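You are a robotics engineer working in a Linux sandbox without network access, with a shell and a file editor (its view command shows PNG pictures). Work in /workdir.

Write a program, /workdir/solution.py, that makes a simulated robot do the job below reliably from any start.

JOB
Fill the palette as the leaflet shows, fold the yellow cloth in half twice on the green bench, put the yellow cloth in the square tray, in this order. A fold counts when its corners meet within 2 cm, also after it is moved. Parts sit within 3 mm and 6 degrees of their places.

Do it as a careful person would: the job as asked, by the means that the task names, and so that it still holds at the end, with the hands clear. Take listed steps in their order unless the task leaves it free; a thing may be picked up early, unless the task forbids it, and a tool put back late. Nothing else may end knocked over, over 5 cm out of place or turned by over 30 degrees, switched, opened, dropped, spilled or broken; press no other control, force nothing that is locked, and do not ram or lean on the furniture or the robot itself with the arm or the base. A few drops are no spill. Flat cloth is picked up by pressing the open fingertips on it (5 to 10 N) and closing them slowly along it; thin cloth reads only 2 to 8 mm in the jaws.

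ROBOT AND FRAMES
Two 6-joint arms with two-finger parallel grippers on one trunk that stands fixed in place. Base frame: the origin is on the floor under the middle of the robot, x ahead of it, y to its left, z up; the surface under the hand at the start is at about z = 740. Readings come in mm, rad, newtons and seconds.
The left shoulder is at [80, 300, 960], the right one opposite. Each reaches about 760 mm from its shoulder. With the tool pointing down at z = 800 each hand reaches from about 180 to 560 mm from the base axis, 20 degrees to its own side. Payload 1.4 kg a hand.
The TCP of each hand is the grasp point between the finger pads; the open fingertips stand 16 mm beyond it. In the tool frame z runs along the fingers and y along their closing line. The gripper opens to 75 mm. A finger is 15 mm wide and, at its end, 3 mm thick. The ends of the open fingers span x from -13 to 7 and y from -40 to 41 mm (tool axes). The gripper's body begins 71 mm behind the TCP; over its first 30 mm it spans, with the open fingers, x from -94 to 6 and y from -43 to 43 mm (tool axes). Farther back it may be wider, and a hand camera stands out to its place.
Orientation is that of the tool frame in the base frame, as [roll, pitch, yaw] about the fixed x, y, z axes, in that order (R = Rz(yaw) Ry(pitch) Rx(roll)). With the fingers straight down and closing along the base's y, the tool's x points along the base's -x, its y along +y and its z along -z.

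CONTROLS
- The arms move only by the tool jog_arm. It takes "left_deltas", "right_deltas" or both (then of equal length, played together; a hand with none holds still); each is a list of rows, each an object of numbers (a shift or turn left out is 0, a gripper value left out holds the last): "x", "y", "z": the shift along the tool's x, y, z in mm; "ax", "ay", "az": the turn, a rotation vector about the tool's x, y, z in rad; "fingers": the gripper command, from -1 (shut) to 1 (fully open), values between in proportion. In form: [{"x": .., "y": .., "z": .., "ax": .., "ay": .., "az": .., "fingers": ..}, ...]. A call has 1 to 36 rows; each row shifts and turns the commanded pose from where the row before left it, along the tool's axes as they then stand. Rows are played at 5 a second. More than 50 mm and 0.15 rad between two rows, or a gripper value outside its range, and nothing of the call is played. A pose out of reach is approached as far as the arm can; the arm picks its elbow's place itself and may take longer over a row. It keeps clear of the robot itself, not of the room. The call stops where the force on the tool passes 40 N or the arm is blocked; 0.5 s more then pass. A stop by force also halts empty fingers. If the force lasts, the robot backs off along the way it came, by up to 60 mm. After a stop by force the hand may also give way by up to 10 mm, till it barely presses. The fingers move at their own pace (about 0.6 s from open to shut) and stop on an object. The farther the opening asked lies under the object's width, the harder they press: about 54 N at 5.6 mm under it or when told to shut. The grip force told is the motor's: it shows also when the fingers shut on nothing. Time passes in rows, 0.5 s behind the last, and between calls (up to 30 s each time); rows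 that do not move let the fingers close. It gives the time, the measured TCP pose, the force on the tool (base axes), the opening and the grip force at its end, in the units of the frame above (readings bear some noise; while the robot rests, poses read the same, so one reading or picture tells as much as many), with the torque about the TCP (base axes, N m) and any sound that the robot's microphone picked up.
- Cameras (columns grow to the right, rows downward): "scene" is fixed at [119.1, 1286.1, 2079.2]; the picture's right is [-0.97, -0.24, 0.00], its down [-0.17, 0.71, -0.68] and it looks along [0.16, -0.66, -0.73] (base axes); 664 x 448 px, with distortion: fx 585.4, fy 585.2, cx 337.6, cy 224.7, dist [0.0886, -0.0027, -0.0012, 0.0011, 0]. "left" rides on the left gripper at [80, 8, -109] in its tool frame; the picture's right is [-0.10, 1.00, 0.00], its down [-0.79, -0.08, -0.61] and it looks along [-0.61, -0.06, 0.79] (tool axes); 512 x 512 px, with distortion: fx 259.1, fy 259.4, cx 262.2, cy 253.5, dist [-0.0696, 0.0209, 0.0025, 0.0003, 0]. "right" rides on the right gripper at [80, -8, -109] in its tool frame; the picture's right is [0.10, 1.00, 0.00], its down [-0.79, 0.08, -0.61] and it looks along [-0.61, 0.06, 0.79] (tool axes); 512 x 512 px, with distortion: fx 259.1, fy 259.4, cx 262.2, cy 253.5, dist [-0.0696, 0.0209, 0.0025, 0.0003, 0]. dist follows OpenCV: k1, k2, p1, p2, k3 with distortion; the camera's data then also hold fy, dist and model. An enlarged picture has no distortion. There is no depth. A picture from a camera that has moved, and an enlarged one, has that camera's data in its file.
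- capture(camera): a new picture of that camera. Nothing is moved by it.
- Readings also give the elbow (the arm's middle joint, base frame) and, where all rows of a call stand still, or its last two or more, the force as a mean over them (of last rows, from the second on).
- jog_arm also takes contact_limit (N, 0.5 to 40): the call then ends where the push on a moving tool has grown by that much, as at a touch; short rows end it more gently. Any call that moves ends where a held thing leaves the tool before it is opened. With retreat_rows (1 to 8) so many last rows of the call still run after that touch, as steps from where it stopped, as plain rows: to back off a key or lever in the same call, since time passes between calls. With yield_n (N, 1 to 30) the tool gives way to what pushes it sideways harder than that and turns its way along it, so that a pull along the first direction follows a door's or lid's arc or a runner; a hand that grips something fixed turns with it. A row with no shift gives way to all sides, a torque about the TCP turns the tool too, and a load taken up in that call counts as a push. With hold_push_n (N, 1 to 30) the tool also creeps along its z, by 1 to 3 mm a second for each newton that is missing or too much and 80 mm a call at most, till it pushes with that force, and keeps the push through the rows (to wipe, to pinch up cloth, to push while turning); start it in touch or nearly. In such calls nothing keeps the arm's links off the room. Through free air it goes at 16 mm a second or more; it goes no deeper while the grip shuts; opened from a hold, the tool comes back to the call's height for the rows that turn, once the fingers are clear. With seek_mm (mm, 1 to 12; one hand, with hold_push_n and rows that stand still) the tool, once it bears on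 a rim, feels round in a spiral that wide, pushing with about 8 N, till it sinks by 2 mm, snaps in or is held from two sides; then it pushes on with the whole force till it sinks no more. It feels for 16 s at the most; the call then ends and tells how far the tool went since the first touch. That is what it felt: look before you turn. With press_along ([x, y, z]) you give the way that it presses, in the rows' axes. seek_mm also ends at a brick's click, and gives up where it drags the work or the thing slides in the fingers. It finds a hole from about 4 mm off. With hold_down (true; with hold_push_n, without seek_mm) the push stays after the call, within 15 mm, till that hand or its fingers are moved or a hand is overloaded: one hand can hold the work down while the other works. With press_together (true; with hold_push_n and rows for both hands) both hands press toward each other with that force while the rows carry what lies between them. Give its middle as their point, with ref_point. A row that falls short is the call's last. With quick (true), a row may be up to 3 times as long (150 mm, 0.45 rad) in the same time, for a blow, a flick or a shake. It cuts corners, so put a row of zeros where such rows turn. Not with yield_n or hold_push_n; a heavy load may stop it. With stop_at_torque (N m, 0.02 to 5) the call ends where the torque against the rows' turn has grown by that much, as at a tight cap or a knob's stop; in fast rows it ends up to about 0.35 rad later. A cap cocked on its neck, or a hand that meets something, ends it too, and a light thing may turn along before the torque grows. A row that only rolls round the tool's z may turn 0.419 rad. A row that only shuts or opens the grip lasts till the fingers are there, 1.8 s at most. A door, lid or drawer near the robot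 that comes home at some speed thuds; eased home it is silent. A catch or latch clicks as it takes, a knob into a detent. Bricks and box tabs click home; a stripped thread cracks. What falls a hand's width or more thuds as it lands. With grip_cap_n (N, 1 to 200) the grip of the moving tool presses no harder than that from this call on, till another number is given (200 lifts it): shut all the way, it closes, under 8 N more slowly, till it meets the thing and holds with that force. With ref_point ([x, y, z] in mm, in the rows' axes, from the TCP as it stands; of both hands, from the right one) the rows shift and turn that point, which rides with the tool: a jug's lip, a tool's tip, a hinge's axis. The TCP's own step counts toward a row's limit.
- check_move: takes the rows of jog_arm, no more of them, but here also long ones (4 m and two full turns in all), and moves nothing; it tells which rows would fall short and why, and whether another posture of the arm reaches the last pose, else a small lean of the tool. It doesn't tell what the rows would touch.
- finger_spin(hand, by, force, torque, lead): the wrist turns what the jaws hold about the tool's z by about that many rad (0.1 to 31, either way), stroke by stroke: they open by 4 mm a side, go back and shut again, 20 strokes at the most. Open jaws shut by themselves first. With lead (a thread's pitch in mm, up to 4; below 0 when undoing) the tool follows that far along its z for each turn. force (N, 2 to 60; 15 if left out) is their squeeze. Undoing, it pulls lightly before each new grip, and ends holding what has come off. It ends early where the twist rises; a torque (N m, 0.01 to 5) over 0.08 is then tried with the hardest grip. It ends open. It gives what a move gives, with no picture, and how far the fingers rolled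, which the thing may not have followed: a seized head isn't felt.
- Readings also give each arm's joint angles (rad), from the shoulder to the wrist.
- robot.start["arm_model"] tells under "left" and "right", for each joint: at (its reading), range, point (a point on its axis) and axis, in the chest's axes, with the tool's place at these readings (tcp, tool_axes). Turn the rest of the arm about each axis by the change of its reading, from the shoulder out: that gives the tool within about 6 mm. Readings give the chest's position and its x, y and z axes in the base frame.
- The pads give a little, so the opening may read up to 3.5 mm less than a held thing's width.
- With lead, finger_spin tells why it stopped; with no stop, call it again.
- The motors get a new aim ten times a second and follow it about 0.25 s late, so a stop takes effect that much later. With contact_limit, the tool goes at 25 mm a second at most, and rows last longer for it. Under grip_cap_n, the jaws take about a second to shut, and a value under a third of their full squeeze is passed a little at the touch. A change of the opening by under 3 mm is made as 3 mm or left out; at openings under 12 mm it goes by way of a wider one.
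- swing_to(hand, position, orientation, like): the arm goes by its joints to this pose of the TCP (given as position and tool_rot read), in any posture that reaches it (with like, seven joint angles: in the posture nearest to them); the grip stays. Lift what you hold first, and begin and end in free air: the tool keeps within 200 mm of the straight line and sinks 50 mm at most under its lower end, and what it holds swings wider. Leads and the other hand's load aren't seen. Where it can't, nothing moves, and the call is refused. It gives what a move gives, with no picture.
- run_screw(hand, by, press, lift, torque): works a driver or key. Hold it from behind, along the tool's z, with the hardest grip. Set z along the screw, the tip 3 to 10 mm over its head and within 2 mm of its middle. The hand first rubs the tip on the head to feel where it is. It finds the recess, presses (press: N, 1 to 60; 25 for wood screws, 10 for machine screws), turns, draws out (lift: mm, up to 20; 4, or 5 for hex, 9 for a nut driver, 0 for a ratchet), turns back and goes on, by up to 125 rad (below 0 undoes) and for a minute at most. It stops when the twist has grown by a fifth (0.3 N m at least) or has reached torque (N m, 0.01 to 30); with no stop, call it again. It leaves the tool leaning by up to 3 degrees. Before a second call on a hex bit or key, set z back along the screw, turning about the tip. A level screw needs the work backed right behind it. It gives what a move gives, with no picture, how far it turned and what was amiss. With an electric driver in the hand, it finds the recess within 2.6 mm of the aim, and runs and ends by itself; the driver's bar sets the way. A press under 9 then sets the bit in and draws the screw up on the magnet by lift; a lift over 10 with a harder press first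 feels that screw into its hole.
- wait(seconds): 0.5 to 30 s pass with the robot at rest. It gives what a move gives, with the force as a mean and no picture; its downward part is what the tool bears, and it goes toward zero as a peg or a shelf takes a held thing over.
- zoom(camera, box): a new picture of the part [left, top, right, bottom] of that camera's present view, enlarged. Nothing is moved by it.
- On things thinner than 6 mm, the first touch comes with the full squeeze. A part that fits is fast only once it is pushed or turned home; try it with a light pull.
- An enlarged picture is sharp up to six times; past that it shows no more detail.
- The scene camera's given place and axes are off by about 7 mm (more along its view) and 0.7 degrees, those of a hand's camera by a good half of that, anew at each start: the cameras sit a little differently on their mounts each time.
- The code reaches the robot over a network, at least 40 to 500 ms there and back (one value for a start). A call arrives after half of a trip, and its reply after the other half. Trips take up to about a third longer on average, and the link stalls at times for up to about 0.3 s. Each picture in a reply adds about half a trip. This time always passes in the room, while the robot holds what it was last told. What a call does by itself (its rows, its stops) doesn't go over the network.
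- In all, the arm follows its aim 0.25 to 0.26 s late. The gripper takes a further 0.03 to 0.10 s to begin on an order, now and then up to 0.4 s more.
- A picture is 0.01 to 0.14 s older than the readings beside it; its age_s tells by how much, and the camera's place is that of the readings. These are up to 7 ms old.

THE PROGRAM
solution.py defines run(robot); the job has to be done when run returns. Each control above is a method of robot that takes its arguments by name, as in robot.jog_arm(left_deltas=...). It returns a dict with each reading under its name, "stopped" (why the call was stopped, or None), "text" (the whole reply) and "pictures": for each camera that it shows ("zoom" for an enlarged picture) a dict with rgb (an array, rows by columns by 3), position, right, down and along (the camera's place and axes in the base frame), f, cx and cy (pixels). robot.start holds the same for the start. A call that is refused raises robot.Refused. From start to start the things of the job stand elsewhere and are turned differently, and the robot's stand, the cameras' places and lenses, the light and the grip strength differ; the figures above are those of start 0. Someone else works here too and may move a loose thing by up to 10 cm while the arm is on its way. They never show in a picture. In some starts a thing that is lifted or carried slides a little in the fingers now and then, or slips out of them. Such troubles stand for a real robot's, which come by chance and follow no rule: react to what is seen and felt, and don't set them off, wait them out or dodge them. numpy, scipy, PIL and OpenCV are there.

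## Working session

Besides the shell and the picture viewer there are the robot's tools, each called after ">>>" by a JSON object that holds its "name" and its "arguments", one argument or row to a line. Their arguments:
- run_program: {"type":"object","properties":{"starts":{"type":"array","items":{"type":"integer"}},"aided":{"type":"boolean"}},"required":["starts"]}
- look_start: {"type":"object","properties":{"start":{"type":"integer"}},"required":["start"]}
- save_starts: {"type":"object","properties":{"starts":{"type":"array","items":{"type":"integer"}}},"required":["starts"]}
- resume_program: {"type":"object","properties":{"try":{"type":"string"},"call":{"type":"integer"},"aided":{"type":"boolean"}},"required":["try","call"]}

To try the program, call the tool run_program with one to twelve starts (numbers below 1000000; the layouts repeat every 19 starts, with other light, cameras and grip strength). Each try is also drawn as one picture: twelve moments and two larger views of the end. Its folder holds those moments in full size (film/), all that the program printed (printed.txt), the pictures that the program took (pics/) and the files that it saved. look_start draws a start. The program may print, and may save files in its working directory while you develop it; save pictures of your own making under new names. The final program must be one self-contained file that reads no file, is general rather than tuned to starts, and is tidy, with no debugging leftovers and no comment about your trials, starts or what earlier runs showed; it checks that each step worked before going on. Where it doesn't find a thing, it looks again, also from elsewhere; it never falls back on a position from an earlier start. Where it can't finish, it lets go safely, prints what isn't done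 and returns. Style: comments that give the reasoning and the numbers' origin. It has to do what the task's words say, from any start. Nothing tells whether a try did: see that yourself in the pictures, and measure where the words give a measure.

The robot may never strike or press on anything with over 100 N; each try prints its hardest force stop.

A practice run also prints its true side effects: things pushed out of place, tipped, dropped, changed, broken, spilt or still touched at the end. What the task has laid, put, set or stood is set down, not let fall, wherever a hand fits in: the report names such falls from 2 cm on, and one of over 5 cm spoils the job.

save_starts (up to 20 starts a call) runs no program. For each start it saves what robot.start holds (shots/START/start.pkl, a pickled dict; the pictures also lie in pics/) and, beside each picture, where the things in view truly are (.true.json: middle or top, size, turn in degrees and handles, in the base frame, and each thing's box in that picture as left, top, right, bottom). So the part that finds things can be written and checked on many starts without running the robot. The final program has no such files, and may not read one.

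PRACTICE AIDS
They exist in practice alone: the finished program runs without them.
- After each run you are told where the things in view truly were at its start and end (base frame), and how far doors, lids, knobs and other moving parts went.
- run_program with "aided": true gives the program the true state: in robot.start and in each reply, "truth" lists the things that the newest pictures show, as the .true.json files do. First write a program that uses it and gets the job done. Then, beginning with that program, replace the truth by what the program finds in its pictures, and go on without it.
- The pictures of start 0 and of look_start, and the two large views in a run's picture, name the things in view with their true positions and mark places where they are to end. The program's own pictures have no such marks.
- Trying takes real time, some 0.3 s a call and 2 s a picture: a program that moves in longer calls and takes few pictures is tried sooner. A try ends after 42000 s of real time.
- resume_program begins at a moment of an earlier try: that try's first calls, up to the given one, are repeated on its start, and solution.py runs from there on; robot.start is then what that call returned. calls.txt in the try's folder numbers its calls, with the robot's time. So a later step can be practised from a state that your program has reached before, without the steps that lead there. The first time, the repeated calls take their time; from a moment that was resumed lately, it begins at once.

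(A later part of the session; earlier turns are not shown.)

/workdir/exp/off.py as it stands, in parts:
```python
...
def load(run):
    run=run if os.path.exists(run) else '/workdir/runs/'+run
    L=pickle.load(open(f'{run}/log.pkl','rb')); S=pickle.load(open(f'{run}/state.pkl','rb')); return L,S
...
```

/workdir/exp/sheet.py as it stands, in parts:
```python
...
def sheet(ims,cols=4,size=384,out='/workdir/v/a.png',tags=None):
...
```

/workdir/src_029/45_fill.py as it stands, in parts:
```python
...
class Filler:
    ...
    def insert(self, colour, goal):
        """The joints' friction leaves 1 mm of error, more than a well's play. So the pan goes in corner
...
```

```bash
cd /workdir && python3 - <<'E'
import pickle,glob
for s in (2,6,9,10,14,19,21):
    L=pickle.load(open(f'runs/033_start{s}/log.pkl','rb'))
    print(s,[(i,l['cam'][0],l['tag']) for i,l in enumerate(L) if l['tag'] in('fold2','stack','pat','tray')])
E
cat exp/dev.py; cat exp/sheet.py
```

```text
2 [(38, 'l', 'fold2'), (39, 'r', 'fold2'), (40, 'r', 'fold2'), (41, 'l', 'fold2'), (42, 's', 'fold2'), (43, 'l', 'fold2'), (44, 'l', 'stack'), (45, 'l', 'stack'), (46, 'l', 'pat'), (47, 'l', 'pat'), (52, 'r', 'tray'), (53, 's', 'tray'), (54, 'r', 'tray'), (55, 'r', 'tray')]
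6 [(34, 'l', 'fold2'), (35, 'r', 'fold2'), (36, 'r', 'fold2'), (37, 'l', 'fold2'), (38, 's', 'fold2'), (39, 'l', 'fold2'), (40, 'l', 'stack'), (41, 'l', 'stack'), (42, 'l', 'pat'), (43, 'l', 'pat'), (48, 'r', 'tray'), (49, 's', 'tray'), (50, 'r', 'tray'), (51, 'r', 'tray')]
9 [(34, 'l', 'fold2'), (35, 'r', 'fold2'), (36, 'r', 'fold2'), (37, 'l', 'fold2'), (38, 's', 'fold2'), (39, 'l', 'fold2'), (40, 'l', 'stack'), (41, 'l', 'stack'), (42, 'l', 'pat'), (43, 'l', 'pat'), (48, 'r', 'tray'), (49, 's', 'tray'), (50, 'r', 'tray'), (51, 'r', 'tray')]
10 [(40, 'l', 'fold2'), (41, 'l', 'fold2'), (42, 'r', 'fold2'), (43, 'r', 'fold2'), (44, 'r', 'fold2'), (45, 'l', 'fold2'), (46, 's', 'fold2'), (47, 'l', 'fold2'), (48, 'l', 'stack'), (49, 'l', 'stack'), (50, 'l', 'pat'), (51, 'l', 'pat'), (56, 'r', 'tray'), (57, 's', 'tray'), (58, 'r', 'tray'), (59, 'r', 'tray')]
14 [(38, 'l', 'fold2'), (39, 'r', 'fold2'), (40, 'l', 'fold2'), (41, 's', 'fold2'), (42, 'l', 'fold2'), (43, 'l', 'stack'), (44, 'l', 'stack'), (45, 'l', 'pat'), (46, 'l', 'pat'), (51, 'r', 'tray'), (52, 'r', 'tray'), (53, 's', 'tray'), (54, 'r', 'tray'), (55, 'r', 'tray')]
19 [(34, 'l', 'fold2'), (35, 'r', 'fold2'), (36, 'l', 'fold2'), (37, 's', 'fold2'), (38, 'l', 'fold2'), (39, 'l', 'stack'), (40, 'l', 'stack'), (41, 'l', 'pat'), (42, 'l', 'pat'), (47, 'r', 'tray'), (48, 's', 'tray'), (49, 'r', 'tray'), (50, 'r', 'tray')]
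21 [(34, 'l', 'fold2'), (35, 'r', 'fold2'), (36, 'l', 'fold2'), (37, 's', 'fold2'), (38, 'l', 'fold2'), (39, 'l', 'stack'), (40, 'l', 'stack'), (41, 'l', 'pat'), (42, 'l', 'pat'), (47, 'r', 'tray'), (48, 's', 'tray'), (49, 'r', 'tray'), (50, 'r', 'tray')]


# ---- dev helpers
import pickle,time,os,traceback
np.set_printoptions(precision=1,suppress=True,linewidth=200)
LOG=[]; TAG=['']; TRUTH={}; LIMIT=[900,3,3000]; TROUBLES=[0]; T0=time.time()
class Spy:
    def __init__(s,robot): s.r=robot; s.start=robot.start; s.Refused=robot.Refused; s.time=robot.start.get('time',0); s.note(robot.start); s.last=robot.start
    def note(s,r):
        for t in r.get('truth') or []:
            if 'centre' in t: TRUTH[t['name']]=t
        s.time=r.get('time',s.time); s.last=r
        if 'time' in r: s.reading=r
    def __getattr__(s,n):
        f=getattr(s.r,n)
        def g(**k):
            s.calls=s.__dict__.get('calls',0)+1
            if s.time-s.start.get('time',0)>LIMIT[0] or time.time()-T0>LIMIT[2]: raise KeyboardInterrupt('watchdog time')
            if TROUBLES[0]>LIMIT[1]: raise KeyboardInterrupt('watchdog troubles')
            r=f(**k); s.note(r)
            if 'time' in r and 'yellow cloth' in TRUTH: print(s.calls,TAG[0],r['time'],r['left_position'],r['right_position'],r['left_gripper_width'],r['right_gripper_width'],r['left_ft_force'][2],r['right_ft_force'][2],TRUTH['yellow cloth']['own_corners'],file=open('trace.txt','a'))
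            odd=[x for x in r if len(x)>22 and 'joint' not in x and 'times' not in x]
            if odd or r.get('stopped'): note('  call',s.calls,n,r.get('stopped'),[(x,r[x]) for x in odd])
            return r
        return g
_look=Rig.look
def look(self,arm,*a):
    v=_look(self,arm,*a)
    LOG.append(dict(cam=arm.name,tag=TAG[0],pic=dict(rgb=v.rgb,f=v.focal[0],fy=v.focal[1],cx=v.centre[0],cy=v.centre[1],dist=v.dist),read=v.read,width=v.width,errors=arm.errors.copy(),given=arm.given_mount,wb=arm.white_balance,
        truth={k:dict(t) for k,t in TRUTH.items()},time=self.robot.time,call=self.robot.__dict__.get('calls',0),poses={a.name:a.pose for a in self.arms},widths={a.name:a.width for a in self.arms}))
    v.index=len(LOG)-1
    return v
Rig.look=look
def save(**k): pickle.dump(LOG,open('log.pkl','wb')); pickle.dump(k,open('state.pkl','wb'))
def true_pose(name):
    t=TRUTH[name]; return pose(t['centre'],rot_z(t['yaw']*DEG))
START=int(os.path.basename(os.getcwd()).split('start')[-1].split('_')[0]) if 'start' in os.path.basename(os.getcwd()) else -1
def setup(robot,fresh=False):
    "rig with the calibration cached for this start"
    robot=Spy(robot); f=f'/workdir/cal/{START}.pkl'
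    if os.path.exists(f) and not fresh:
        c=pickle.load(open(f,'rb'))
        if 'left' not in robot.start.get('pictures',{}) or 'right' not in robot.start['pictures']:
            robot.start=dict(robot.wait(seconds=.5)); robot.start['pictures']={n:dict(p,rgb=np.zeros((512,512,3),'u1')) for n,p in c['pics'].items()}
        rig=Rig(robot)
        for a in rig.arms: a.given_mount=c[a.name]['given']; a.set_errors(c[a.name]['errors']); a.white_balance=c[a.name]['wb']
        return rig,c['pal']
    rig=Rig(robot); TAG[0]='cal'; pal=calibrate(rig)
    pics={n:{k:v for k,v in robot.start['pictures'][n].items() if k!='rgb'} for n in ('left','right')}
    c={a.name:dict(given=a.given_mount,errors=a.errors,wb=a.white_balance) for a in rig.arms}|dict(pal=pal,pics=pics)
    pickle.dump(c,open('cal.pkl','wb'))
    try: pickle.dump(c,open(f,'wb'))
    except Exception as e: print('cannot cache',e)
    return rig,pal
def scene(rig,box=None,tag=None):
    p=(rig.robot.capture(camera='scene')['pictures']['scene'] if box is None else rig.robot.zoom(camera='scene',box=box)['pictures']['zoom'])
    LOG.append(dict(cam='scene',tag=tag or TAG[0],pic=p,truth={k:dict(t) for k,t in TRUTH.items()},time=rig.robot.time,call=rig.robot.calls))
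def scene_at(rig,p,size=500,tag=None):
    c=rig.robot.start['pictures'].get('scene') or pickle.load(open(f'/workdir/shots/{START}/start.pkl','rb'))['pictures']['scene']
    q=apply(inverse(camera_pose(c)),p); u=q[:2]/q[2]*c['f']+[c['cx'],c['cy']]; h=size/2/q[2]*c['f']
    u=np.clip(u,h,[664-h,448-h]); scene(rig,[int(u[0]-h),int(u[1]-h),int(u[0]+h),int(u[1]+h)],tag)
def own(): return np.array(TRUTH['yellow cloth']['own_corners'])
def run(robot):
    t0=time.time(); rig=None
    try:
        rig,pal=setup(robot); main(rig,pal)
    except (Exception,KeyboardInterrupt) as e:
        tb=traceback.extract_tb(e.__traceback__); print('EXC',repr(e)[:150],[(f.name,f.lineno) for f in tb][1:])
    finally:
        save(**STATE); print('real',round(time.time()-t0),rig and rig.robot.time)
STATE={}
def note(*a):
    TROUBLES[0]+=str(a[0]).startswith('TROUBLE'); print(*a,file=open('notes.txt','a'))
def pan_errs(pans):
    o=[]
    for p in pans:
        tn=min([k for k in TRUTH if 'paint' in k],key=lambda k:norm(p.middle-TRUTH[k]['centre'])); u=TRUTH[tn]
        o.append(f"{p.hue}/{tn.split()[0]} {p.middle-u['centre']} {np.arccos(p.pose[2,2])/DEG:.0f}/{u['tilt']} {p.shade:.2f}")
    return o
import sys,pickle,cv2,numpy as np
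def sheet(ims,cols=4,size=384,out='/workdir/v/a.png',tags=None):
    o=[]
    for k,i in enumerate(ims):
        s=size/max(i.shape[:2]); r=cv2.resize(i,None,fx=s,fy=s,interpolation=cv2.INTER_AREA if s<1 else cv2.INTER_CUBIC)
        c=np.zeros((size,size,3),np.uint8); c[:min(size,r.shape[0]),:min(size,r.shape[1])]=r[:size,:size]
        if tags: cv2.putText(c,str(tags[k]),(3,14),0,.45,(0,0,0),3); cv2.putText(c,str(tags[k]),(3,14),0,.45,(255,255,255),1)
        o.append(c)
    while len(o)%cols: o.append(np.zeros_like(o[0]))
    cv2.imwrite(out,np.vstack([np.hstack(o[i:i+cols]) for i in range(0,len(o),cols)]))
if __name__=='__main__':
    L=pickle.load(open(f'/workdir/runs/{sys.argv[1]}/log.pkl','rb'))
    ids=eval(sys.argv[2]) if len(sys.argv)>2 else range(len(L))
    sheet([L[i]['pic']['rgb'][:,:,::-1] for i in ids],int(sys.argv[3]) if len(sys.argv)>3 else 4,int(sys.argv[4]) if len(sys.argv)>4 else 384,tags=[f"{i} {L[i]['cam']} {L[i]['tag']}" for i in ids])
```

```bash
cd /workdir && cat > exp/showtag.py <<'E'
import sys,glob,pickle
sys.path.insert(0,'/workdir/exp'); from sheet import sheet
# showtag.py RUNNO "tag:slice,..." cols size starts
ims=[];tags=[]
for s in sys.argv[5].split(','):
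    L=pickle.load(open(f'/workdir/runs/{int(sys.argv[1]):03d}_start{s}/log.pkl','rb'))
    for part in sys.argv[2].split(';'):
        tag,ids=part.split('=')
        have=[i for i,l in enumerate(L) if l['tag']==tag]
        for k in eval(ids):
            if -len(have)<=k<len(have): i=have[k]; ims.append(L[i]['pic']['rgb'][:,:,::-1]); tags.append(f"s{s} {i} {L[i]['cam'][0]} {tag}")
sheet(ims,int(sys.argv[3]),int(sys.argv[4]),tags=tags)
E
python3 exp/showtag.py 33 "fold2=[-2,-1];stack=[0,1];tray=[-2]" 5 380 2,6,9,10
```

```text
(no output)
```

View /workdir/v/a.png

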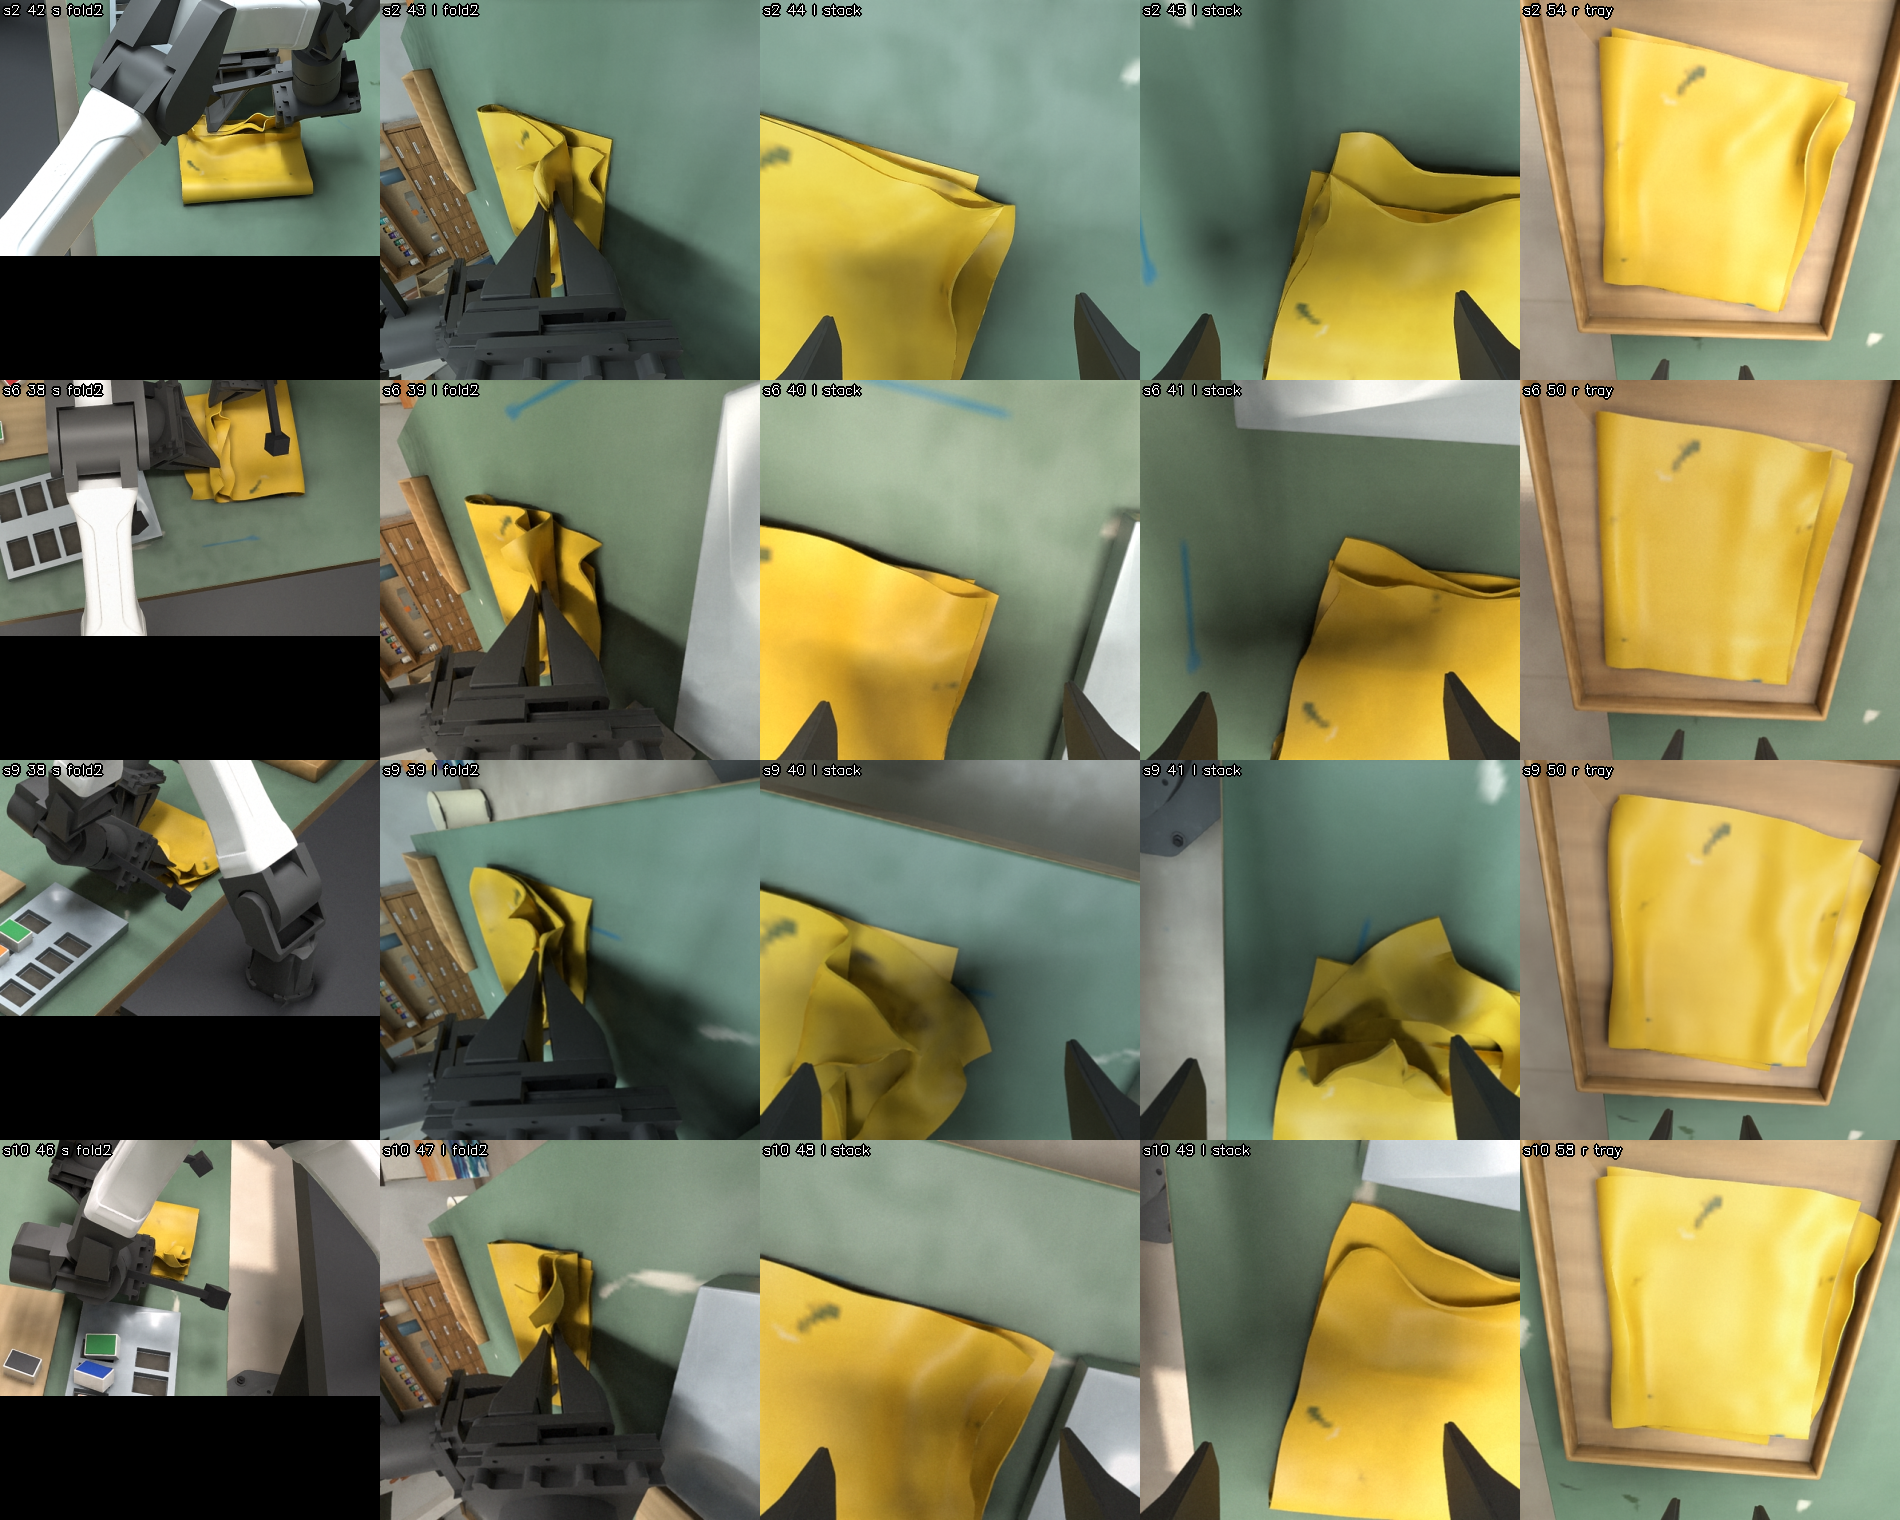

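```bash
cd /workdir && python3 exp/showtag.py 33 "fold2=[0,-1];stack=[0,1];tray=[-2]" 5 380 14,19,21
```

```text
(no output)
```

View /workdir/v/a.png

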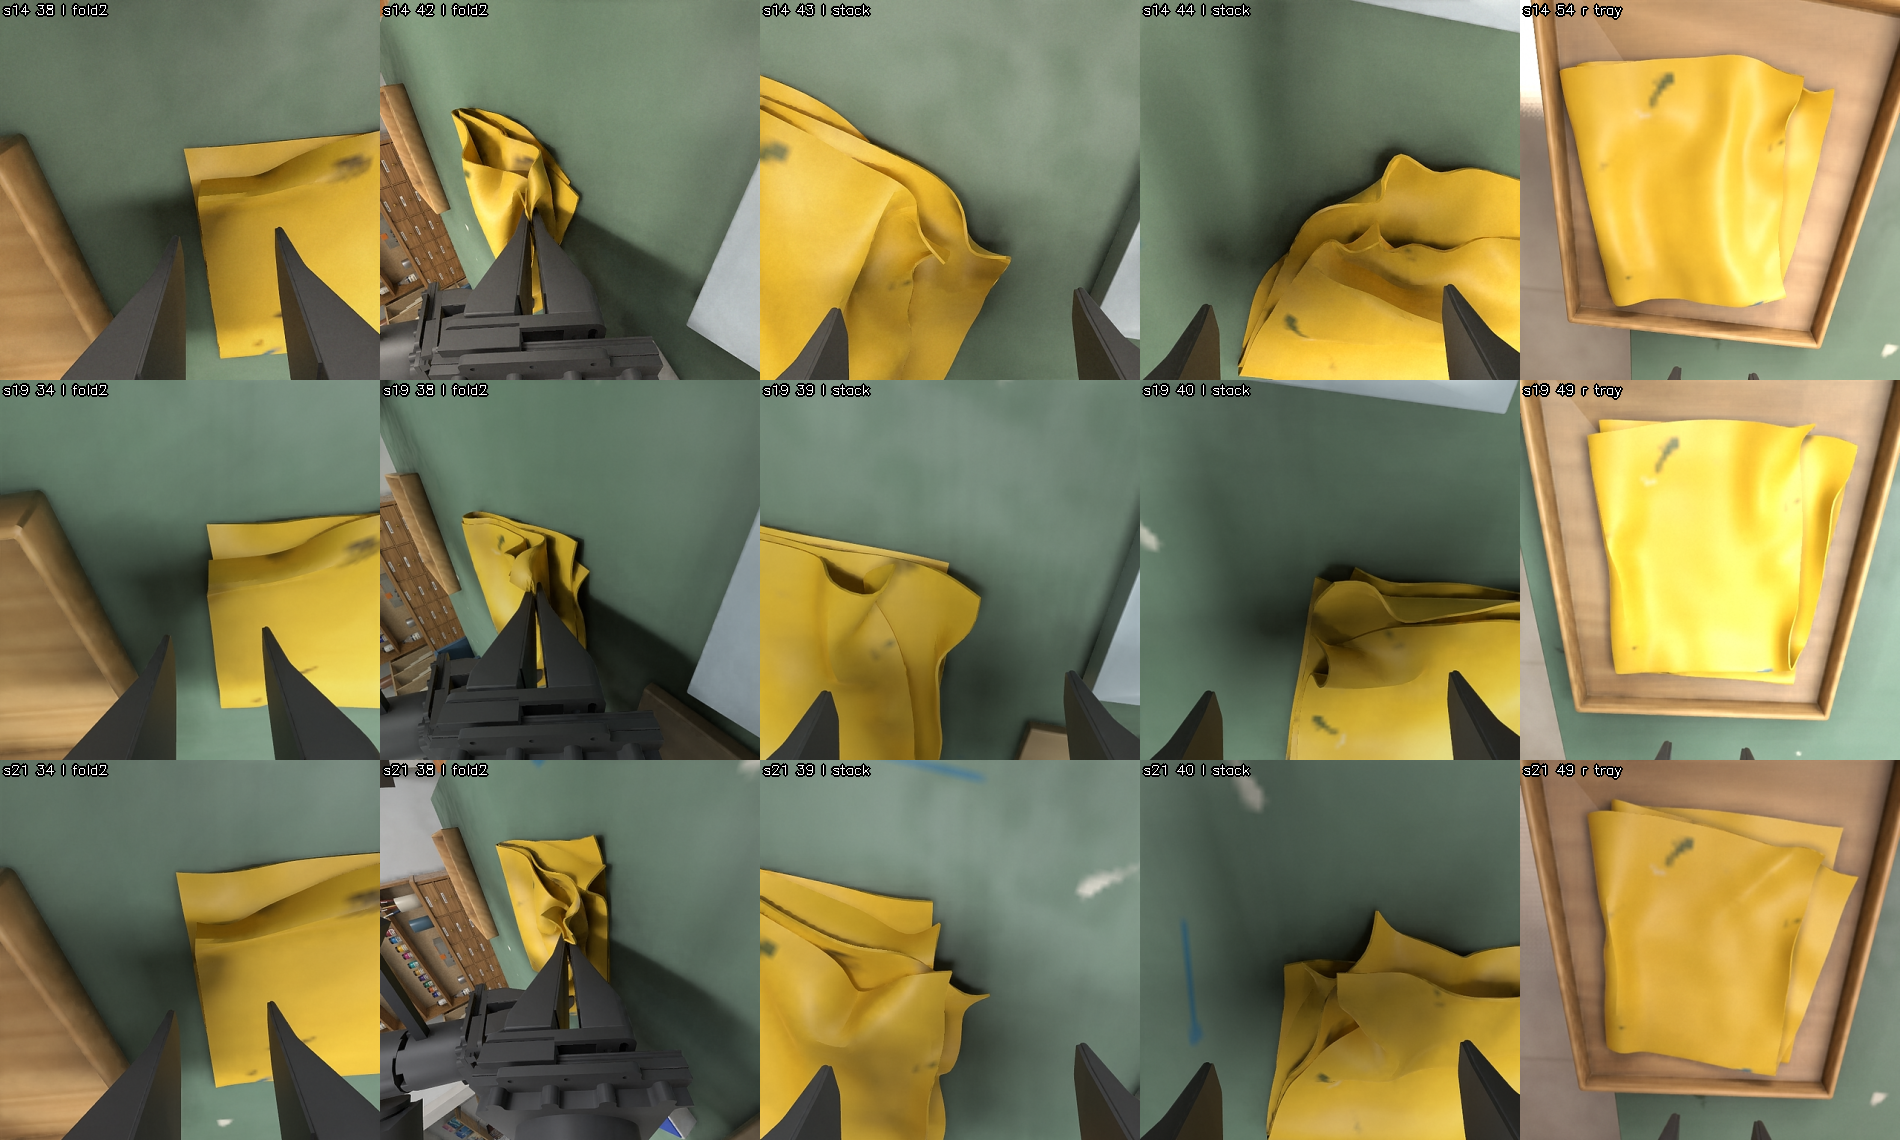

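```bash
cd /workdir && for s in 0 2 4 6 9 10 14 19 21 28; do echo "=== $s"; awk '/^  back/{buf=""} {buf=buf"\n"$0} /^FOLD1/{print buf; exit}' runs/033_start$s/notes.txt | grep -E "^  (back|near|close|over)|tips|^FOLD1" | sed -e 's/ d \[.*//' -e 's/array//g' | cut -c1-200; done; for s in 2 6 9 10; do echo "== $s"; sed -n '/^FOLD1/,/^PAT/p' runs/033_start$s/notes.txt | grep -E "PLOUGH|over|tips|open|free|FOLD2|seen" | sed -e 's/ d \[.*//' -e 's/array//g' | cut -c1-210; done
```

```text
=== 0
  back [[431, 172, 866], [425, -123, 847], [279, -128, 741], [318, 175, 741]]
  near [[353, 170, 826], [343, -124, 807], [279, -128, 741], [318, 175, 741]]
  close [[332, 164, 789], [306, -130, 772], [274, -128, 741], [318, 174, 741]]
  over [[318, 164, 771], [282, -130, 754], [261, -133, 741], [309, 175, 741]]
   tips [([315.7, 152.4, 755.2]), ([ 291.8, -106. ,  754. ])]
FOLD1 [[290, 174, 751], [267, -129, 745], [260, -132, 742], [306, 176, 741]]
=== 2
  back [[429, 180, 853], [421, -123, 849], [305, -128, 746], [309, 170, 762]]
  near [[370, 180, 812], [361, -122, 807], [305, -128, 746], [309, 170, 762]]
  close [[347, 171, 779], [331, -126, 774], [303, -131, 745], [309, 170, 762]]
  over [[328, 174, 758], [312, -128, 754], [293, -133, 746], [308, 168, 761]]
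   tips [([327.3, 153.6, 753.4]), ([ 320. , -105.4,  754.5])]
FOLD1 [[316, 178, 752], [310, -127, 751], [292, -133, 744], [303, 173, 757]]
=== 4
  back [[427, 106, 864], [417, -178, 850], [297, -184, 747], [316, 119, 741]]
  near [[370, 105, 821], [361, -179, 807], [297, -184, 747], [316, 119, 741]]
  close [[346, 98, 789], [322, -185, 771], [295, -187, 748], [316, 119, 741]]
  over [[329, 99, 768], [304, -185, 753], [283, -187, 748], [301, 116, 741]]
   tips [([328.3,  89.9, 754.1]), ([ 314.6, -163.1,  754.8])]
FOLD1 [[316, 111, 769], [287, -184, 748], [282, -187, 747], [301, 120, 741]]
=== 6
  back [[428, 180, 850], [422, -123, 851], [285, -134, 741], [332, 168, 741]]
  near [[358, 178, 807], [353, -124, 810], [285, -134, 741], [332, 168, 741]]
  close [[336, 169, 775], [314, -133, 773], [282, -137, 741], [333, 167, 741]]
  over [[319, 167, 752], [292, -136, 755], [267, -138, 741], [340, 164, 741]]
   tips [([318.5, 149.1, 754.3]), ([ 298.9, -109.9,  754.4])]
FOLD1 [[291, 171, 749], [276, -130, 746], [267, -137, 741], [341, 163, 741]]
=== 9
  back [[424, 190, 848], [422, -124, 845], [281, -134, 741], [291, 174, 741]]
  near [[340, 188, 806], [335, -124, 806], [281, -134, 741], [291, 174, 741]]
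  close [[308, 175, 769], [308, -132, 771], [280, -134, 741], [291, 174, 741]]
  over [[295, 177, 748], [288, -135, 752], [268, -139, 741], [291, 174, 741]]
   tips [([296.2, 150.7, 752.7]), ([ 294.2, -111.6,  753.3])]
FOLD1 [[281, 175, 746], [283, -136, 744], [267, -139, 741], [295, 174, 741]]
=== 10
  back [[428, 186, 846], [419, -126, 853], [289, -132, 741], [299, 167, 760]]
  near [[358, 187, 805], [348, -125, 810], [289, -132, 741], [299, 167, 759]]
  close [[338, 173, 773], [316, -136, 773], [286, -140, 741], [299, 162, 760]]
  over [[321, 173, 750], [294, -139, 755], [272, -142, 741], [301, 160, 761]]
   tips [([319.7, 146.3, 752.6]), ([ 304.1, -114.7,  754.6])]
FOLD1 [[308, 172, 748], [288, -138, 749], [269, -140, 741], [299, 162, 760]]
=== 14
  back [[437, 206, 856], [422, -99, 846], [296, -98, 741], [322, 201, 748]]
  near [[383, 207, 816], [366, -97, 807], [296, -98, 741], [322, 201, 748]]
  close [[360, 203, 780], [323, -99, 771], [292, -103, 741], [322, 201, 749]]
  over [[339, 204, 762], [299, -101, 752], [279, -104, 741], [326, 195, 756]]
   tips [([331.9, 170.5, 754.3]), ([307.2, -79.7, 753.8])]
FOLD1 [[333, 207, 752], [294, -99, 746], [279, -104, 741], [325, 198, 753]]
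=== 19
  back [[428, 186, 843], [422, -124, 849], [292, -134, 741], [299, 167, 741]]
  near [[357, 185, 802], [350, -126, 808], [292, -134, 741], [299, 167, 741]]
  close [[326, 163, 765], [319, -136, 773], [290, -139, 741], [299, 167, 741]]
  over [[312, 166, 748], [297, -139, 754], [276, -139, 742], [299, 169, 741]]
   tips [([309.7, 141.1, 754.8]), ([ 303.7, -113.4,  754.5])]
FOLD1 [[291, 168, 751], [290, -140, 747], [275, -139, 741], [299, 170, 741]]
=== 21
  back [[427, 189, 845], [419, -121, 850], [285, -133, 741], [290, 169, 760]]
  near [[345, 187, 804], [339, -123, 807], [285, -133, 741], [290, 169, 760]]
  close [[325, 175, 770], [311, -131, 772], [283, -137, 743], [291, 167, 760]]
  over [[310, 177, 750], [291, -134, 754], [271, -140, 744], [290, 165, 760]]
   tips [([310.1, 150.8, 753.5]), ([ 299.3, -113.1,  754.1])]
FOLD1 [[298, 176, 747], [288, -134, 748], [269, -139, 741], [289, 167, 759]]
=== 28
  back [[429, 187, 845], [423, -126, 847], [289, -134, 741], [286, 176, 741]]
  near [[355, 187, 803], [347, -125, 805], [289, -134, 741], [286, 176, 741]]
  close [[319, 177, 766], [313, -133, 770], [284, -139, 741], [285, 175, 741]]
  over [[300, 173, 747], [290, -137, 753], [267, -144, 741], [275, 171, 741]]
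   tips [([299.6, 147.6, 753.8]), ([ 297.6, -114.8,  754.4])]
FOLD1 [[288, 172, 745], [278, -137, 747], [267, -144, 741], [275, 171, 742]]
== 2
  PLOUGH 40 slid [5.1 6.5 7. ] w 4.8 lean 0.2 -0.04 [[-8, -9, 2], [4, 8, 11], [16, -1, -3], [-3, -8, 0]] held [[40, 282, 35], [12, -2, -2], [22, -19, 14], [47, 278, 30]]
  PLOUGH 38 slid [-0.6 13.4 -0.5] w 2.7 lean 0.3 -0.04 [[6, -4, 0], [0, 1, 0], [0, 0, -1], [6, -3, 0]] held [[104, 274, 83], [102, 27, 24], [104, -2, 27], [113, 271, 82]]
  PLOUGH 44 slid [-2.6 16.5 -0.5] w 3.4 lean 0.3 -0.04 [[6, -3, 1], [0, 0, 0], [0, 0, 0], [6, -3, 0]] held [[93, 267, 80], [97, 23, 24], [101, -6, 27], [102, 264, 81]]
   lower [305.1 175.4 749. ] seen [318.7 156.9 749. ] log 41
  over [[319, 165, 744], [339, 147, 776], [328, 119, 774], [311, 167, 741]]
   tips [([351.1, 128.5, 760. ]), ([436.6, 125.7, 760.8])]
  open [[318, 165, 744], [333, 159, 766], [328, 145, 787], [311, 167, 741]]
  free [[316, 165, 743], [319, 183, 741], [316, 177, 756], [311, 167, 741]]
FOLD2 [[316, 165, 743], [319, 183, 741], [316, 177, 756], [311, 167, 741]]
== 6
  PLOUGH 40 slid [4.  7.4 6.5] w 4.0 lean 0.15 -0.07 [[-5, -11, -4], [5, -5, 3], [12, 14, 8], [-3, -9, 0]] held [[55, 273, 43], [31, -18, 6], [35, -6, 7], [4, 270, 55]]
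  PLOUGH 38 slid [-2.  17.8 -2.6] w 2.6 lean 0.3 -0.07 [[8, -4, 3], [0, 0, 0], [0, 0, 0], [5, -5, 0]] held [[102, 263, 91], [107, 1, 13], [110, 0, 36], [55, 258, 79]]
  PLOUGH 44 slid [-4.  17.9 -2.6] w 2.9 lean 0.3 -0.07 [[9, -1, 6], [0, 0, 0], [0, -1, 0], [1, -1, 0]] held [[99, 261, 80], [108, -2, 14], [112, -3, 36], [57, 254, 75]]
   lower [292.4 172.  743.2] seen [297.2 159.  743.2] log 37
  over [[306, 168, 741], [305, 127, 778], [302, 129, 761], [346, 149, 741]]
   tips [([340. , 129.1, 759.4]), ([418.8, 124. , 759.7])]
  open [[300, 166, 741], [312, 165, 754], [303, 146, 781], [346, 149, 741]]
  free [[295, 167, 741], [299, 177, 742], [296, 171, 755], [346, 149, 741]]
FOLD2 [[295, 167, 741], [299, 177, 742], [296, 171, 755], [346, 149, 741]]
== 9
  PLOUGH 40 slid [2.9 3.9 7.2] w 3.1 lean 0.15 -0.01 [[-15, -16, -3], [19, 7, 24], [17, 8, 22], [-3, -16, 0]] held [[48, 278, 56], [-1, -1, -5], [16, -4, -3], [22, 277, 62]]
  PLOUGH 38 slid [-2.3  8.2  2.7] w 2.5 lean 0.3 -0.01 [[5, -5, -1], [0, 0, 0], [0, 0, 0], [6, -5, 0]] held [[107, 278, 106], [84, 34, 24], [103, 30, 31], [80, 278, 98]]
  PLOUGH 44 slid [-5.7  7.1  2.6] w 5.3 lean 0.3 -0.01 [[8, -5, -1], [0, 0, 0], [0, 0, 0], [9, -6, 0]] held [[91, 273, 100], [76, 34, 22], [94, 30, 29], [63, 272, 91]]
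   lower [282.1 175.4 741.7] seen [280.7 145.5 741.7] log 37
  over [[276, 147, 741], [317, 139, 773], [296, 135, 772], [306, 144, 741]]
   tips [([312.9, 119.5, 760.5]), ([390.7, 118.1, 758.2])]
  open [[276, 147, 741], [322, 136, 768], [299, 130, 770], [306, 144, 741]]
  free [[276, 147, 741], [316, 171, 741], [305, 139, 775], [306, 144, 741]]
FOLD2 [[276, 147, 741], [316, 171, 741], [305, 139, 775], [306, 144, 741]]
== 10
  PLOUGH 40 slid [5.5 7.5 5.2] w 2.8 lean 0.2 -0.08 [[-5, -13, 0], [34, 9, 15], [27, 17, 19], [-6, -11, -1]] held [[47, 279, 38], [-3, -1, -2], [23, 1, -3], [54, 272, 24]]
  PLOUGH 46 slid [5.2 5.6 5.3] w 3.6 lean 0.25 -0.08 [[-2, -6, 0], [5, -14, -2], [16, -8, -11], [-3, -5, 0]] held [[58, 274, 27], [30, -23, -16], [39, -26, 4], [65, 268, 13]]
  PLOUGH 38 slid [-2.  16.  -2.4] w 2.6 lean 0.3 -0.08 [[4, -1, 0], [0, 1, 0], [0, 0, 0], [4, -1, -1]] held [[92, 271, 86], [90, 40, 2], [102, 14, 12], [106, 265, 79]]
  PLOUGH 44 slid [-2.1 19.4 -2.3] w 2.2 lean 0.3 -0.08 [[6, -2, -1], [0, 0, 0], [0, 0, 0], [6, -2, 0]] held [[89, 255, 84], [95, 25, 2], [107, 0, 13], [103, 249, 76]]
  PLOUGH 50 slid [-2.6 20.3 -2.4] w 3.0 lean 0.3 -0.08 [[5, -2, 1], [-1, 0, 1], [-2, 3, -1], [4, -1, 0]] held [[83, 253, 79], [91, 25, 0], [103, 4, 13], [98, 247, 72]]
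   lower [313.  172.4 758.9] seen [301.9 160.4 758.9] log 45
  over [[304, 156, 742], [317, 153, 788], [304, 134, 783], [299, 154, 741]]
   tips [([345.5, 129.2, 761.5]), ([402.4, 126.8, 758.9])]
  open [[304, 155, 743], [313, 170, 775], [309, 145, 790], [299, 154, 741]]
  free [[305, 155, 742], [308, 190, 777], [304, 182, 779], [299, 154, 742]]
FOLD2 [[304, 155, 742], [301, 206, 743], [303, 196, 755], [299, 154, 741]]
```

```bash
cd /workdir && grep -n "hem" runs/033_start{6,4,0,10}/notes.txt | cut -c1-220 | tail -12; python3 - <<'E'
import pickle,sys
sys.path.insert(0,'exp'); from sheet import sheet
ims=[];tags=[]
for s in (6,4,0,10):
    L=pickle.load(open(f'runs/033_start{s}/log.pkl','rb'))
    ids=[i for i,l in enumerate(L) if l['tag']=='fold1']
    print(s,[(i,L[i]['cam'][0]) for i in ids])
    for i in ids[-10:-4:2]+ids[-4:-2]: ims.append(L[i]['pic']['rgb'][:,:,::-1]); tags.append(f"s{s} {i} {L[i]['cam'][0]}")
sheet(ims,5,380,tags=tags)
E
cat src/60_clothsee.py
```

```text
runs/033_start6/notes.txt:41:   hem [(array([305.2, 177.8, 749.5]), array([-26.8,   9.8,   8.5])), (array([ 287.4, -132. ,  741.9]), array([2.4, 2. , 0.9]))] log 26
runs/033_start6/notes.txt:43:   hem [(array([305.6, 175.5, 749.5]), array([-27.4,   8.5,   8.5])), (array([ 283.2, -133.8,  741.9]), array([1.2, 3.2, 0.9]))] log 28
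runs/033_start4/notes.txt:83:   hem [(array([315.1, 116.7, 739.3]), array([-0.9, -2.3, -1.7])), (array([ 299.3, -185.2,  750.6]), array([ 2.3, -1.2,  3.6]))] log 43
runs/033_start4/notes.txt:85:   hem [(array([315.5, 116.1, 741.5]), array([-0.5, -2.9,  0.5])), (array([ 297.2, -187.3,  750.6]), array([ 2.2, -0.3,  2.6]))] log 45
runs/033_start0/notes.txt:38:   hem [(array([299.9, 176.7, 753.1]), array([-18.1,   1.7,  12.1])), (array([ 281.4, -128.2,  746.7]), array([ 2.4, -0.2,  5.7]))] log 26
runs/033_start0/notes.txt:40:   hem [(array([301. , 176.9, 753.1]), array([-17. ,   2.9,  12.1])), (array([ 276.6, -128.2,  746.7]), array([ 2.6, -0.2,  5.7]))] log 28
runs/033_start10/notes.txt:41:   hem [(array([307.1, 171.6, 762.1]), array([8.1, 4.6, 3.1])), (array([ 292.3, -132.2,  743.2]), array([ 3.3, -0.2,  2.2]))] log 32
runs/033_start10/notes.txt:43:   hem [(array([308.8, 171.7, 762.1]), array([9.8, 9.7, 2.1])), (array([ 288.1, -138.2,  743.2]), array([2.1, 1.8, 2.2]))] log 34
6 [(22, 'l'), (23, 'r'), (24, 'l'), (25, 'r'), (26, 'l'), (27, 'r'), (28, 'l'), (29, 'r'), (30, 'l'), (31, 'r'), (32, 'l'), (33, 'r')]
4 [(39, 'l'), (40, 'r'), (41, 'l'), (42, 'r'), (43, 'l'), (44, 'r'), (45, 'l'), (46, 'r'), (47, 'l'), (48, 'r'), (49, 'l'), (50, 'r')]
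0 [(22, 'l'), (23, 'r'), (24, 'l'), (25, 'r'), (26, 'l'), (27, 'r'), (28, 'l'), (29, 'r'), (30, 'l'), (31, 'r'), (32, 'l'), (33, 'r')]
10 [(28, 'l'), (29, 'r'), (30, 'l'), (31, 'r'), (32, 'l'), (33, 'r'), (34, 'l'), (35, 'r'), (36, 'l'), (37, 'r'), (38, 'l'), (39, 'r')]


# ------------------------------------------------------------------ seeing the cloth

SIDE = 308.0           # of the square cloth, measured on pictures of it spread out
CLOTH_TOP = BENCH + 1.5


class Tip:
    """A point of the cloth's outline in one picture, as it would lie if it were flat on the bench."""

    def __init__(self, view, one, other):
        """`one` and `other` are the outline's points on its two sides, from the tip outward."""
        lines = []
        for side in (one[3:], other[3:]):
            middle = side.mean(0)
            along = np.linalg.svd(side - middle)[2][0]
            lines.append((middle, along * np.sign(along @ (side[-1] - side[0]))))
        (a, self.first), (b, self.second) = lines
        meet = a + self.first * np.linalg.lstsq(np.column_stack([self.first, -self.second]), b - a, rcond=None)[0][0]
        self.blunt = norm(meet - one[0])
        self.bent = max(np.std(np.cross(side - middle, along)[:, 2]) for side, (middle, along) in zip((one[3:], other[3:]), lines))
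        self.point = meet if self.blunt < 3 else one[0]
        self.inward = unit(self.first + self.second)
        self.angle = np.arccos(np.clip(self.first @ self.second, -1, 1))
        self.view = view
        # A real corner that lies flat is square, straight to 0.25 mm and sharp to 1.5 mm; the end of a fold is rounder.
        self.doubt = (abs(self.angle - np.pi / 2) / (35 * DEG) + max(0, self.bent - 0.25) / 0.5 + max(0, self.blunt - 1.5) / 1.5)


def tips_in(view, reach=22):
    """The pointed parts of the cloth's outline, each judged by `reach` mm on both sides."""
    yellow = cv2.morphologyEx(materials(view)[2].astype(np.uint8), cv2.MORPH_OPEN, np.ones((2, 2), np.uint8))
    clear = cv2.erode(view.clear_of_hand().astype(np.uint8), np.ones((5, 5), np.uint8), borderValue=0)
    tips = []
    for contour in cv2.findContours(yellow, cv2.RETR_EXTERNAL, cv2.CHAIN_APPROX_NONE)[0]:
        if cv2.contourArea(contour) < 1000:
            continue
        pixels = ndimage.gaussian_filter1d(contour[:, 0].astype(float), 1.0, axis=0, mode="wrap")
        points = view.on_plane(pixels, CLOTH_TOP)
        run = np.r_[0, np.cumsum(norm(np.diff(points, axis=0)))]
        steps = np.arange(0, run[-1], 1.0)
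        free = np.interp(steps, run, sample(clear, pixels)) > 0.99
        points = np.column_stack([np.interp(steps, run, column) for column in points.T])
        sense = np.sign(np.cross(points, np.roll(points, -1, axis=0))[:, 2].sum())
        turn = 0
        for span in (reach // 3, reach):
            back, ahead = points - np.roll(points, span, axis=0), np.roll(points, -span, axis=0) - points
            turn = turn + sense * np.arctan2(np.cross(back, ahead)[:, 2], (back * ahead).sum(1)) / 2
        peaks = (turn == ndimage.maximum_filter1d(turn, reach, mode="wrap")) & (turn > 45 * DEG)
        for index in np.flatnonzero(peaks & ndimage.minimum_filter1d(free, reach + 1, mode="wrap")):
            sides = [(index + way * np.arange(reach)) % len(points) for way in (-1, 1)]
            tips.append(Tip(view, *(points[side[free[side]]] for side in sides)))
    return tips


def crossing(sightings):
    """Where the rays (view, point on the bench) meet, and by how much they miss that place."""
    across = [np.eye(3) - np.outer(ray, ray) for ray in (unit(point - view.pose[:3, 3]) for view, point in sightings)]
    points = [point for _, point in sightings]
    lowest = 0.003 * np.outer(UP, UP)  # a lone ray ends on the bench
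    meet = np.linalg.solve(sum(across) + lowest, sum(A @ point for A, point in zip(across, points)) + lowest @ points[0])
    return meet, max(norm(A @ (meet - point)) for A, point in zip(across, points))


class Corner:
    """Where the rays to some tips meet, and how doubtful it is that a real corner lies flat there."""

    def __init__(self, tips):
        self.point, self.miss = crossing([(tip.view, tip.point) for tip in tips])
        self.height = self.point[2] - CLOTH_TOP
        self.inward = unit(sum(tip.inward for tip in tips))
        lone = len({tip.view.arm for tip in tips}) == 1
        self.doubt = np.median([tip.doubt for tip in tips]) + max(0, self.height - 6) / 15 + 0.7 * lone
        self.point[2] = BENCH


class End:
    """A place to take the cloth by: a `flat` corner, or else something pointed. Its merit tells how likely a corner is in it."""

    def __init__(self, point, inward, merit, flat=False, height=0.0):
        self.point, self.inward, self.merit, self.flat, self.height = point, inward, merit, flat, max(height, 0)


class Cloth:
    """The cloth as pictures from several places show it."""

    grid = Grid((100, -600), (800, 600), 2.0)

    def __init__(self, views):
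        grid = self.grid
        yellow, other = np.zeros((2,) + grid.shape)
        for view in views:
            mask = ndimage.binary_fill_holes(materials(view)[2])
            yellow += view.from_above(mask, grid, CLOTH_TOP)
            other += view.from_above(view.clear_of_hand(4) & ~mask, grid, CLOTH_TOP)
        self.mask = ndimage.binary_fill_holes(largest_part(ndimage.binary_opening(yellow > other + 0.4, iterations=2)))
        self.points = grid.points(BENCH)[self.mask]
        self.area = len(self.points) * grid.cell ** 2
        if self.area < 4000:
            raise Disturbed("the cloth is nowhere to be seen")
        self.middle = self.points.mean(0)
        self.whole = (yellow + other)[ndimage.binary_dilation(self.mask, iterations=2)].min() > 0.3
        to_cloth = depth_inside(~self.mask, grid.cell)
        tips = sorted((tip for view in views for tip in tips_in(view) if grid.sample(to_cloth, tip.point[None])[0] < 25), key=lambda tip: tip.doubt)
        self.corners = []
        while tips:
            same = [tips.pop(0)]
            for tip in sorted(tips, key=lambda tip: norm(tip.point - same[0].point)):
                joined = Corner(same + [tip])
                if all(tip.view is not each.view for each in same) and tip.inward @ same[0].inward > 0.6 and joined.miss < 5 and -12 < joined.height < 50:
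                    same.append(tip)
                    tips.remove(tip)
            if all(norm(Corner(same).point - corner.point) > 12 for corner in self.corners):
                self.corners.append(Corner(same))

    def frame(self):
        """The corners of the smallest rectangle round the cloth: near right, far right, far left, near left."""
        box = np.array([at_height(xy, BENCH) for xy in cv2.boxPoints(cv2.minAreaRect(self.points[:, :2].astype(np.float32)))])
        return np.array(sorted(box, key=lambda corner: heading(corner - box.mean(0))))

    def lies_as(self, length, width):
        """Whether the outline fills a rectangle of about that size; the round of a fold adds some millimetres."""
        frame = self.frame()
        sides = np.sort(norm(frame[:2] - frame[1:3]))
        return np.abs(sides - [width + 5, length + 5]).max() < 25 and self.area > 0.8 * sides.prod()

    def corner_near(self, point, within):
        return min((corner for corner in self.corners if norm(corner.point - point) < within), key=lambda corner: corner.doubt, default=None)

    def ends(self):
        """Flat corners, the narrow lobes that the corners of a heap roll up into, and what else is pointed."""
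        grid, places, ends = self.grid, self.grid.points(BENCH), []
        # A disc of 30 mm radius that is moved about in the outline gets within 13 mm of a square corner.
        core = depth_inside(self.mask, grid.cell) > 30
        beyond = (depth_inside(~core, grid.cell) - 30) * self.mask
        labels, count = ndimage.label(beyond > 4)
        for cell in ndimage.maximum_position(beyond, labels, range(1, count + 1)):
            if beyond[cell] > 15 and core.any():
                point = places[cell]
                last = places[(labels == labels[cell]) & (beyond > beyond[cell] - 15)].mean(0)
                inward = unit(min(places[core], key=lambda place: norm(place - last)) - last)
                ends.append(End(last + inward * ((point - last) @ inward), inward, min(beyond[cell], 45) / 30))
        for corner in self.corners:
            wedge = corner.point + 55 * np.array([level(heading(corner.inward) + turn) for turn in (-0.5, 0, 0.5)])
            flat = corner.doubt < 2 and grid.sample(self.mask, wedge).min() > 0.5
            merit = np.interp(corner.doubt, [0.6, 2, 6], [1.5, 0.6, 0.2]) if flat else np.interp(corner.doubt, [2, 6], [0.5, 0.2])
            rivals = [end for end in ends if norm(end.point - corner.point) < 35]
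            if all(end.merit < merit for end in rivals):
                ends = [end for end in ends if end not in rivals] + [End(corner.point, corner.inward, merit, flat, corner.height)]
        return ends


def see_cloth(rig, middle):
    """Both hands look down on the cloth, on its near part and on its far part."""
    draw_back(rig)
    for _ in range(3):
        views = []
        for x in np.clip(middle[0] + np.array([-105, 10]), [255, 300], [400, 470]):
            places = {arm: np.array([x, np.clip(middle[1], -130, 130) + arm.side * 150, 1000]) for arm in rig.arms}
            rig.move_both({arm: [leaning(arm, place, 0.0)] for arm, place in places.items()}, opening=JAW)
            views += [rig.look(arm, middle, 470) for arm in rig.arms]
        cloth = Cloth(views)
        if cloth.whole and norm(cloth.middle - middle) < 110:
            break
        middle = cloth.middle
    return cloth


def yellow_near(view, point, reach):
    """The places level with a point, and within a reach of it, at which a picture shows the nearest piece of cloth."""
    grid, z = Grid(point - reach, point + reach, 0.6), max(point[2], CLOTH_TOP)
    places = grid.points(z)
    distance = norm(places - point)
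    yellow = ndimage.binary_opening(view.from_above(materials(view)[2], grid, z) > 0.5, iterations=2) & (distance < reach)
    labels, _ = ndimage.label(yellow)
    return places[yellow & (labels == labels.flat[np.where(yellow, distance, np.inf).argmin()])]


def outermost(view, point, outward, reach, band=np.inf):
    """The cloth's last point along a direction, near a point and within a band about the line through it; or None."""
    places = yellow_near(view, point, reach)
    places = places[abs((places - point) @ np.cross(UP, outward)) < band]
    if len(places) < 50:
        return None
    along = places @ outward
    last = places[along > along.max() - 0.7].mean(0)
    return last if norm(last - point) < reach - 4 else None
```

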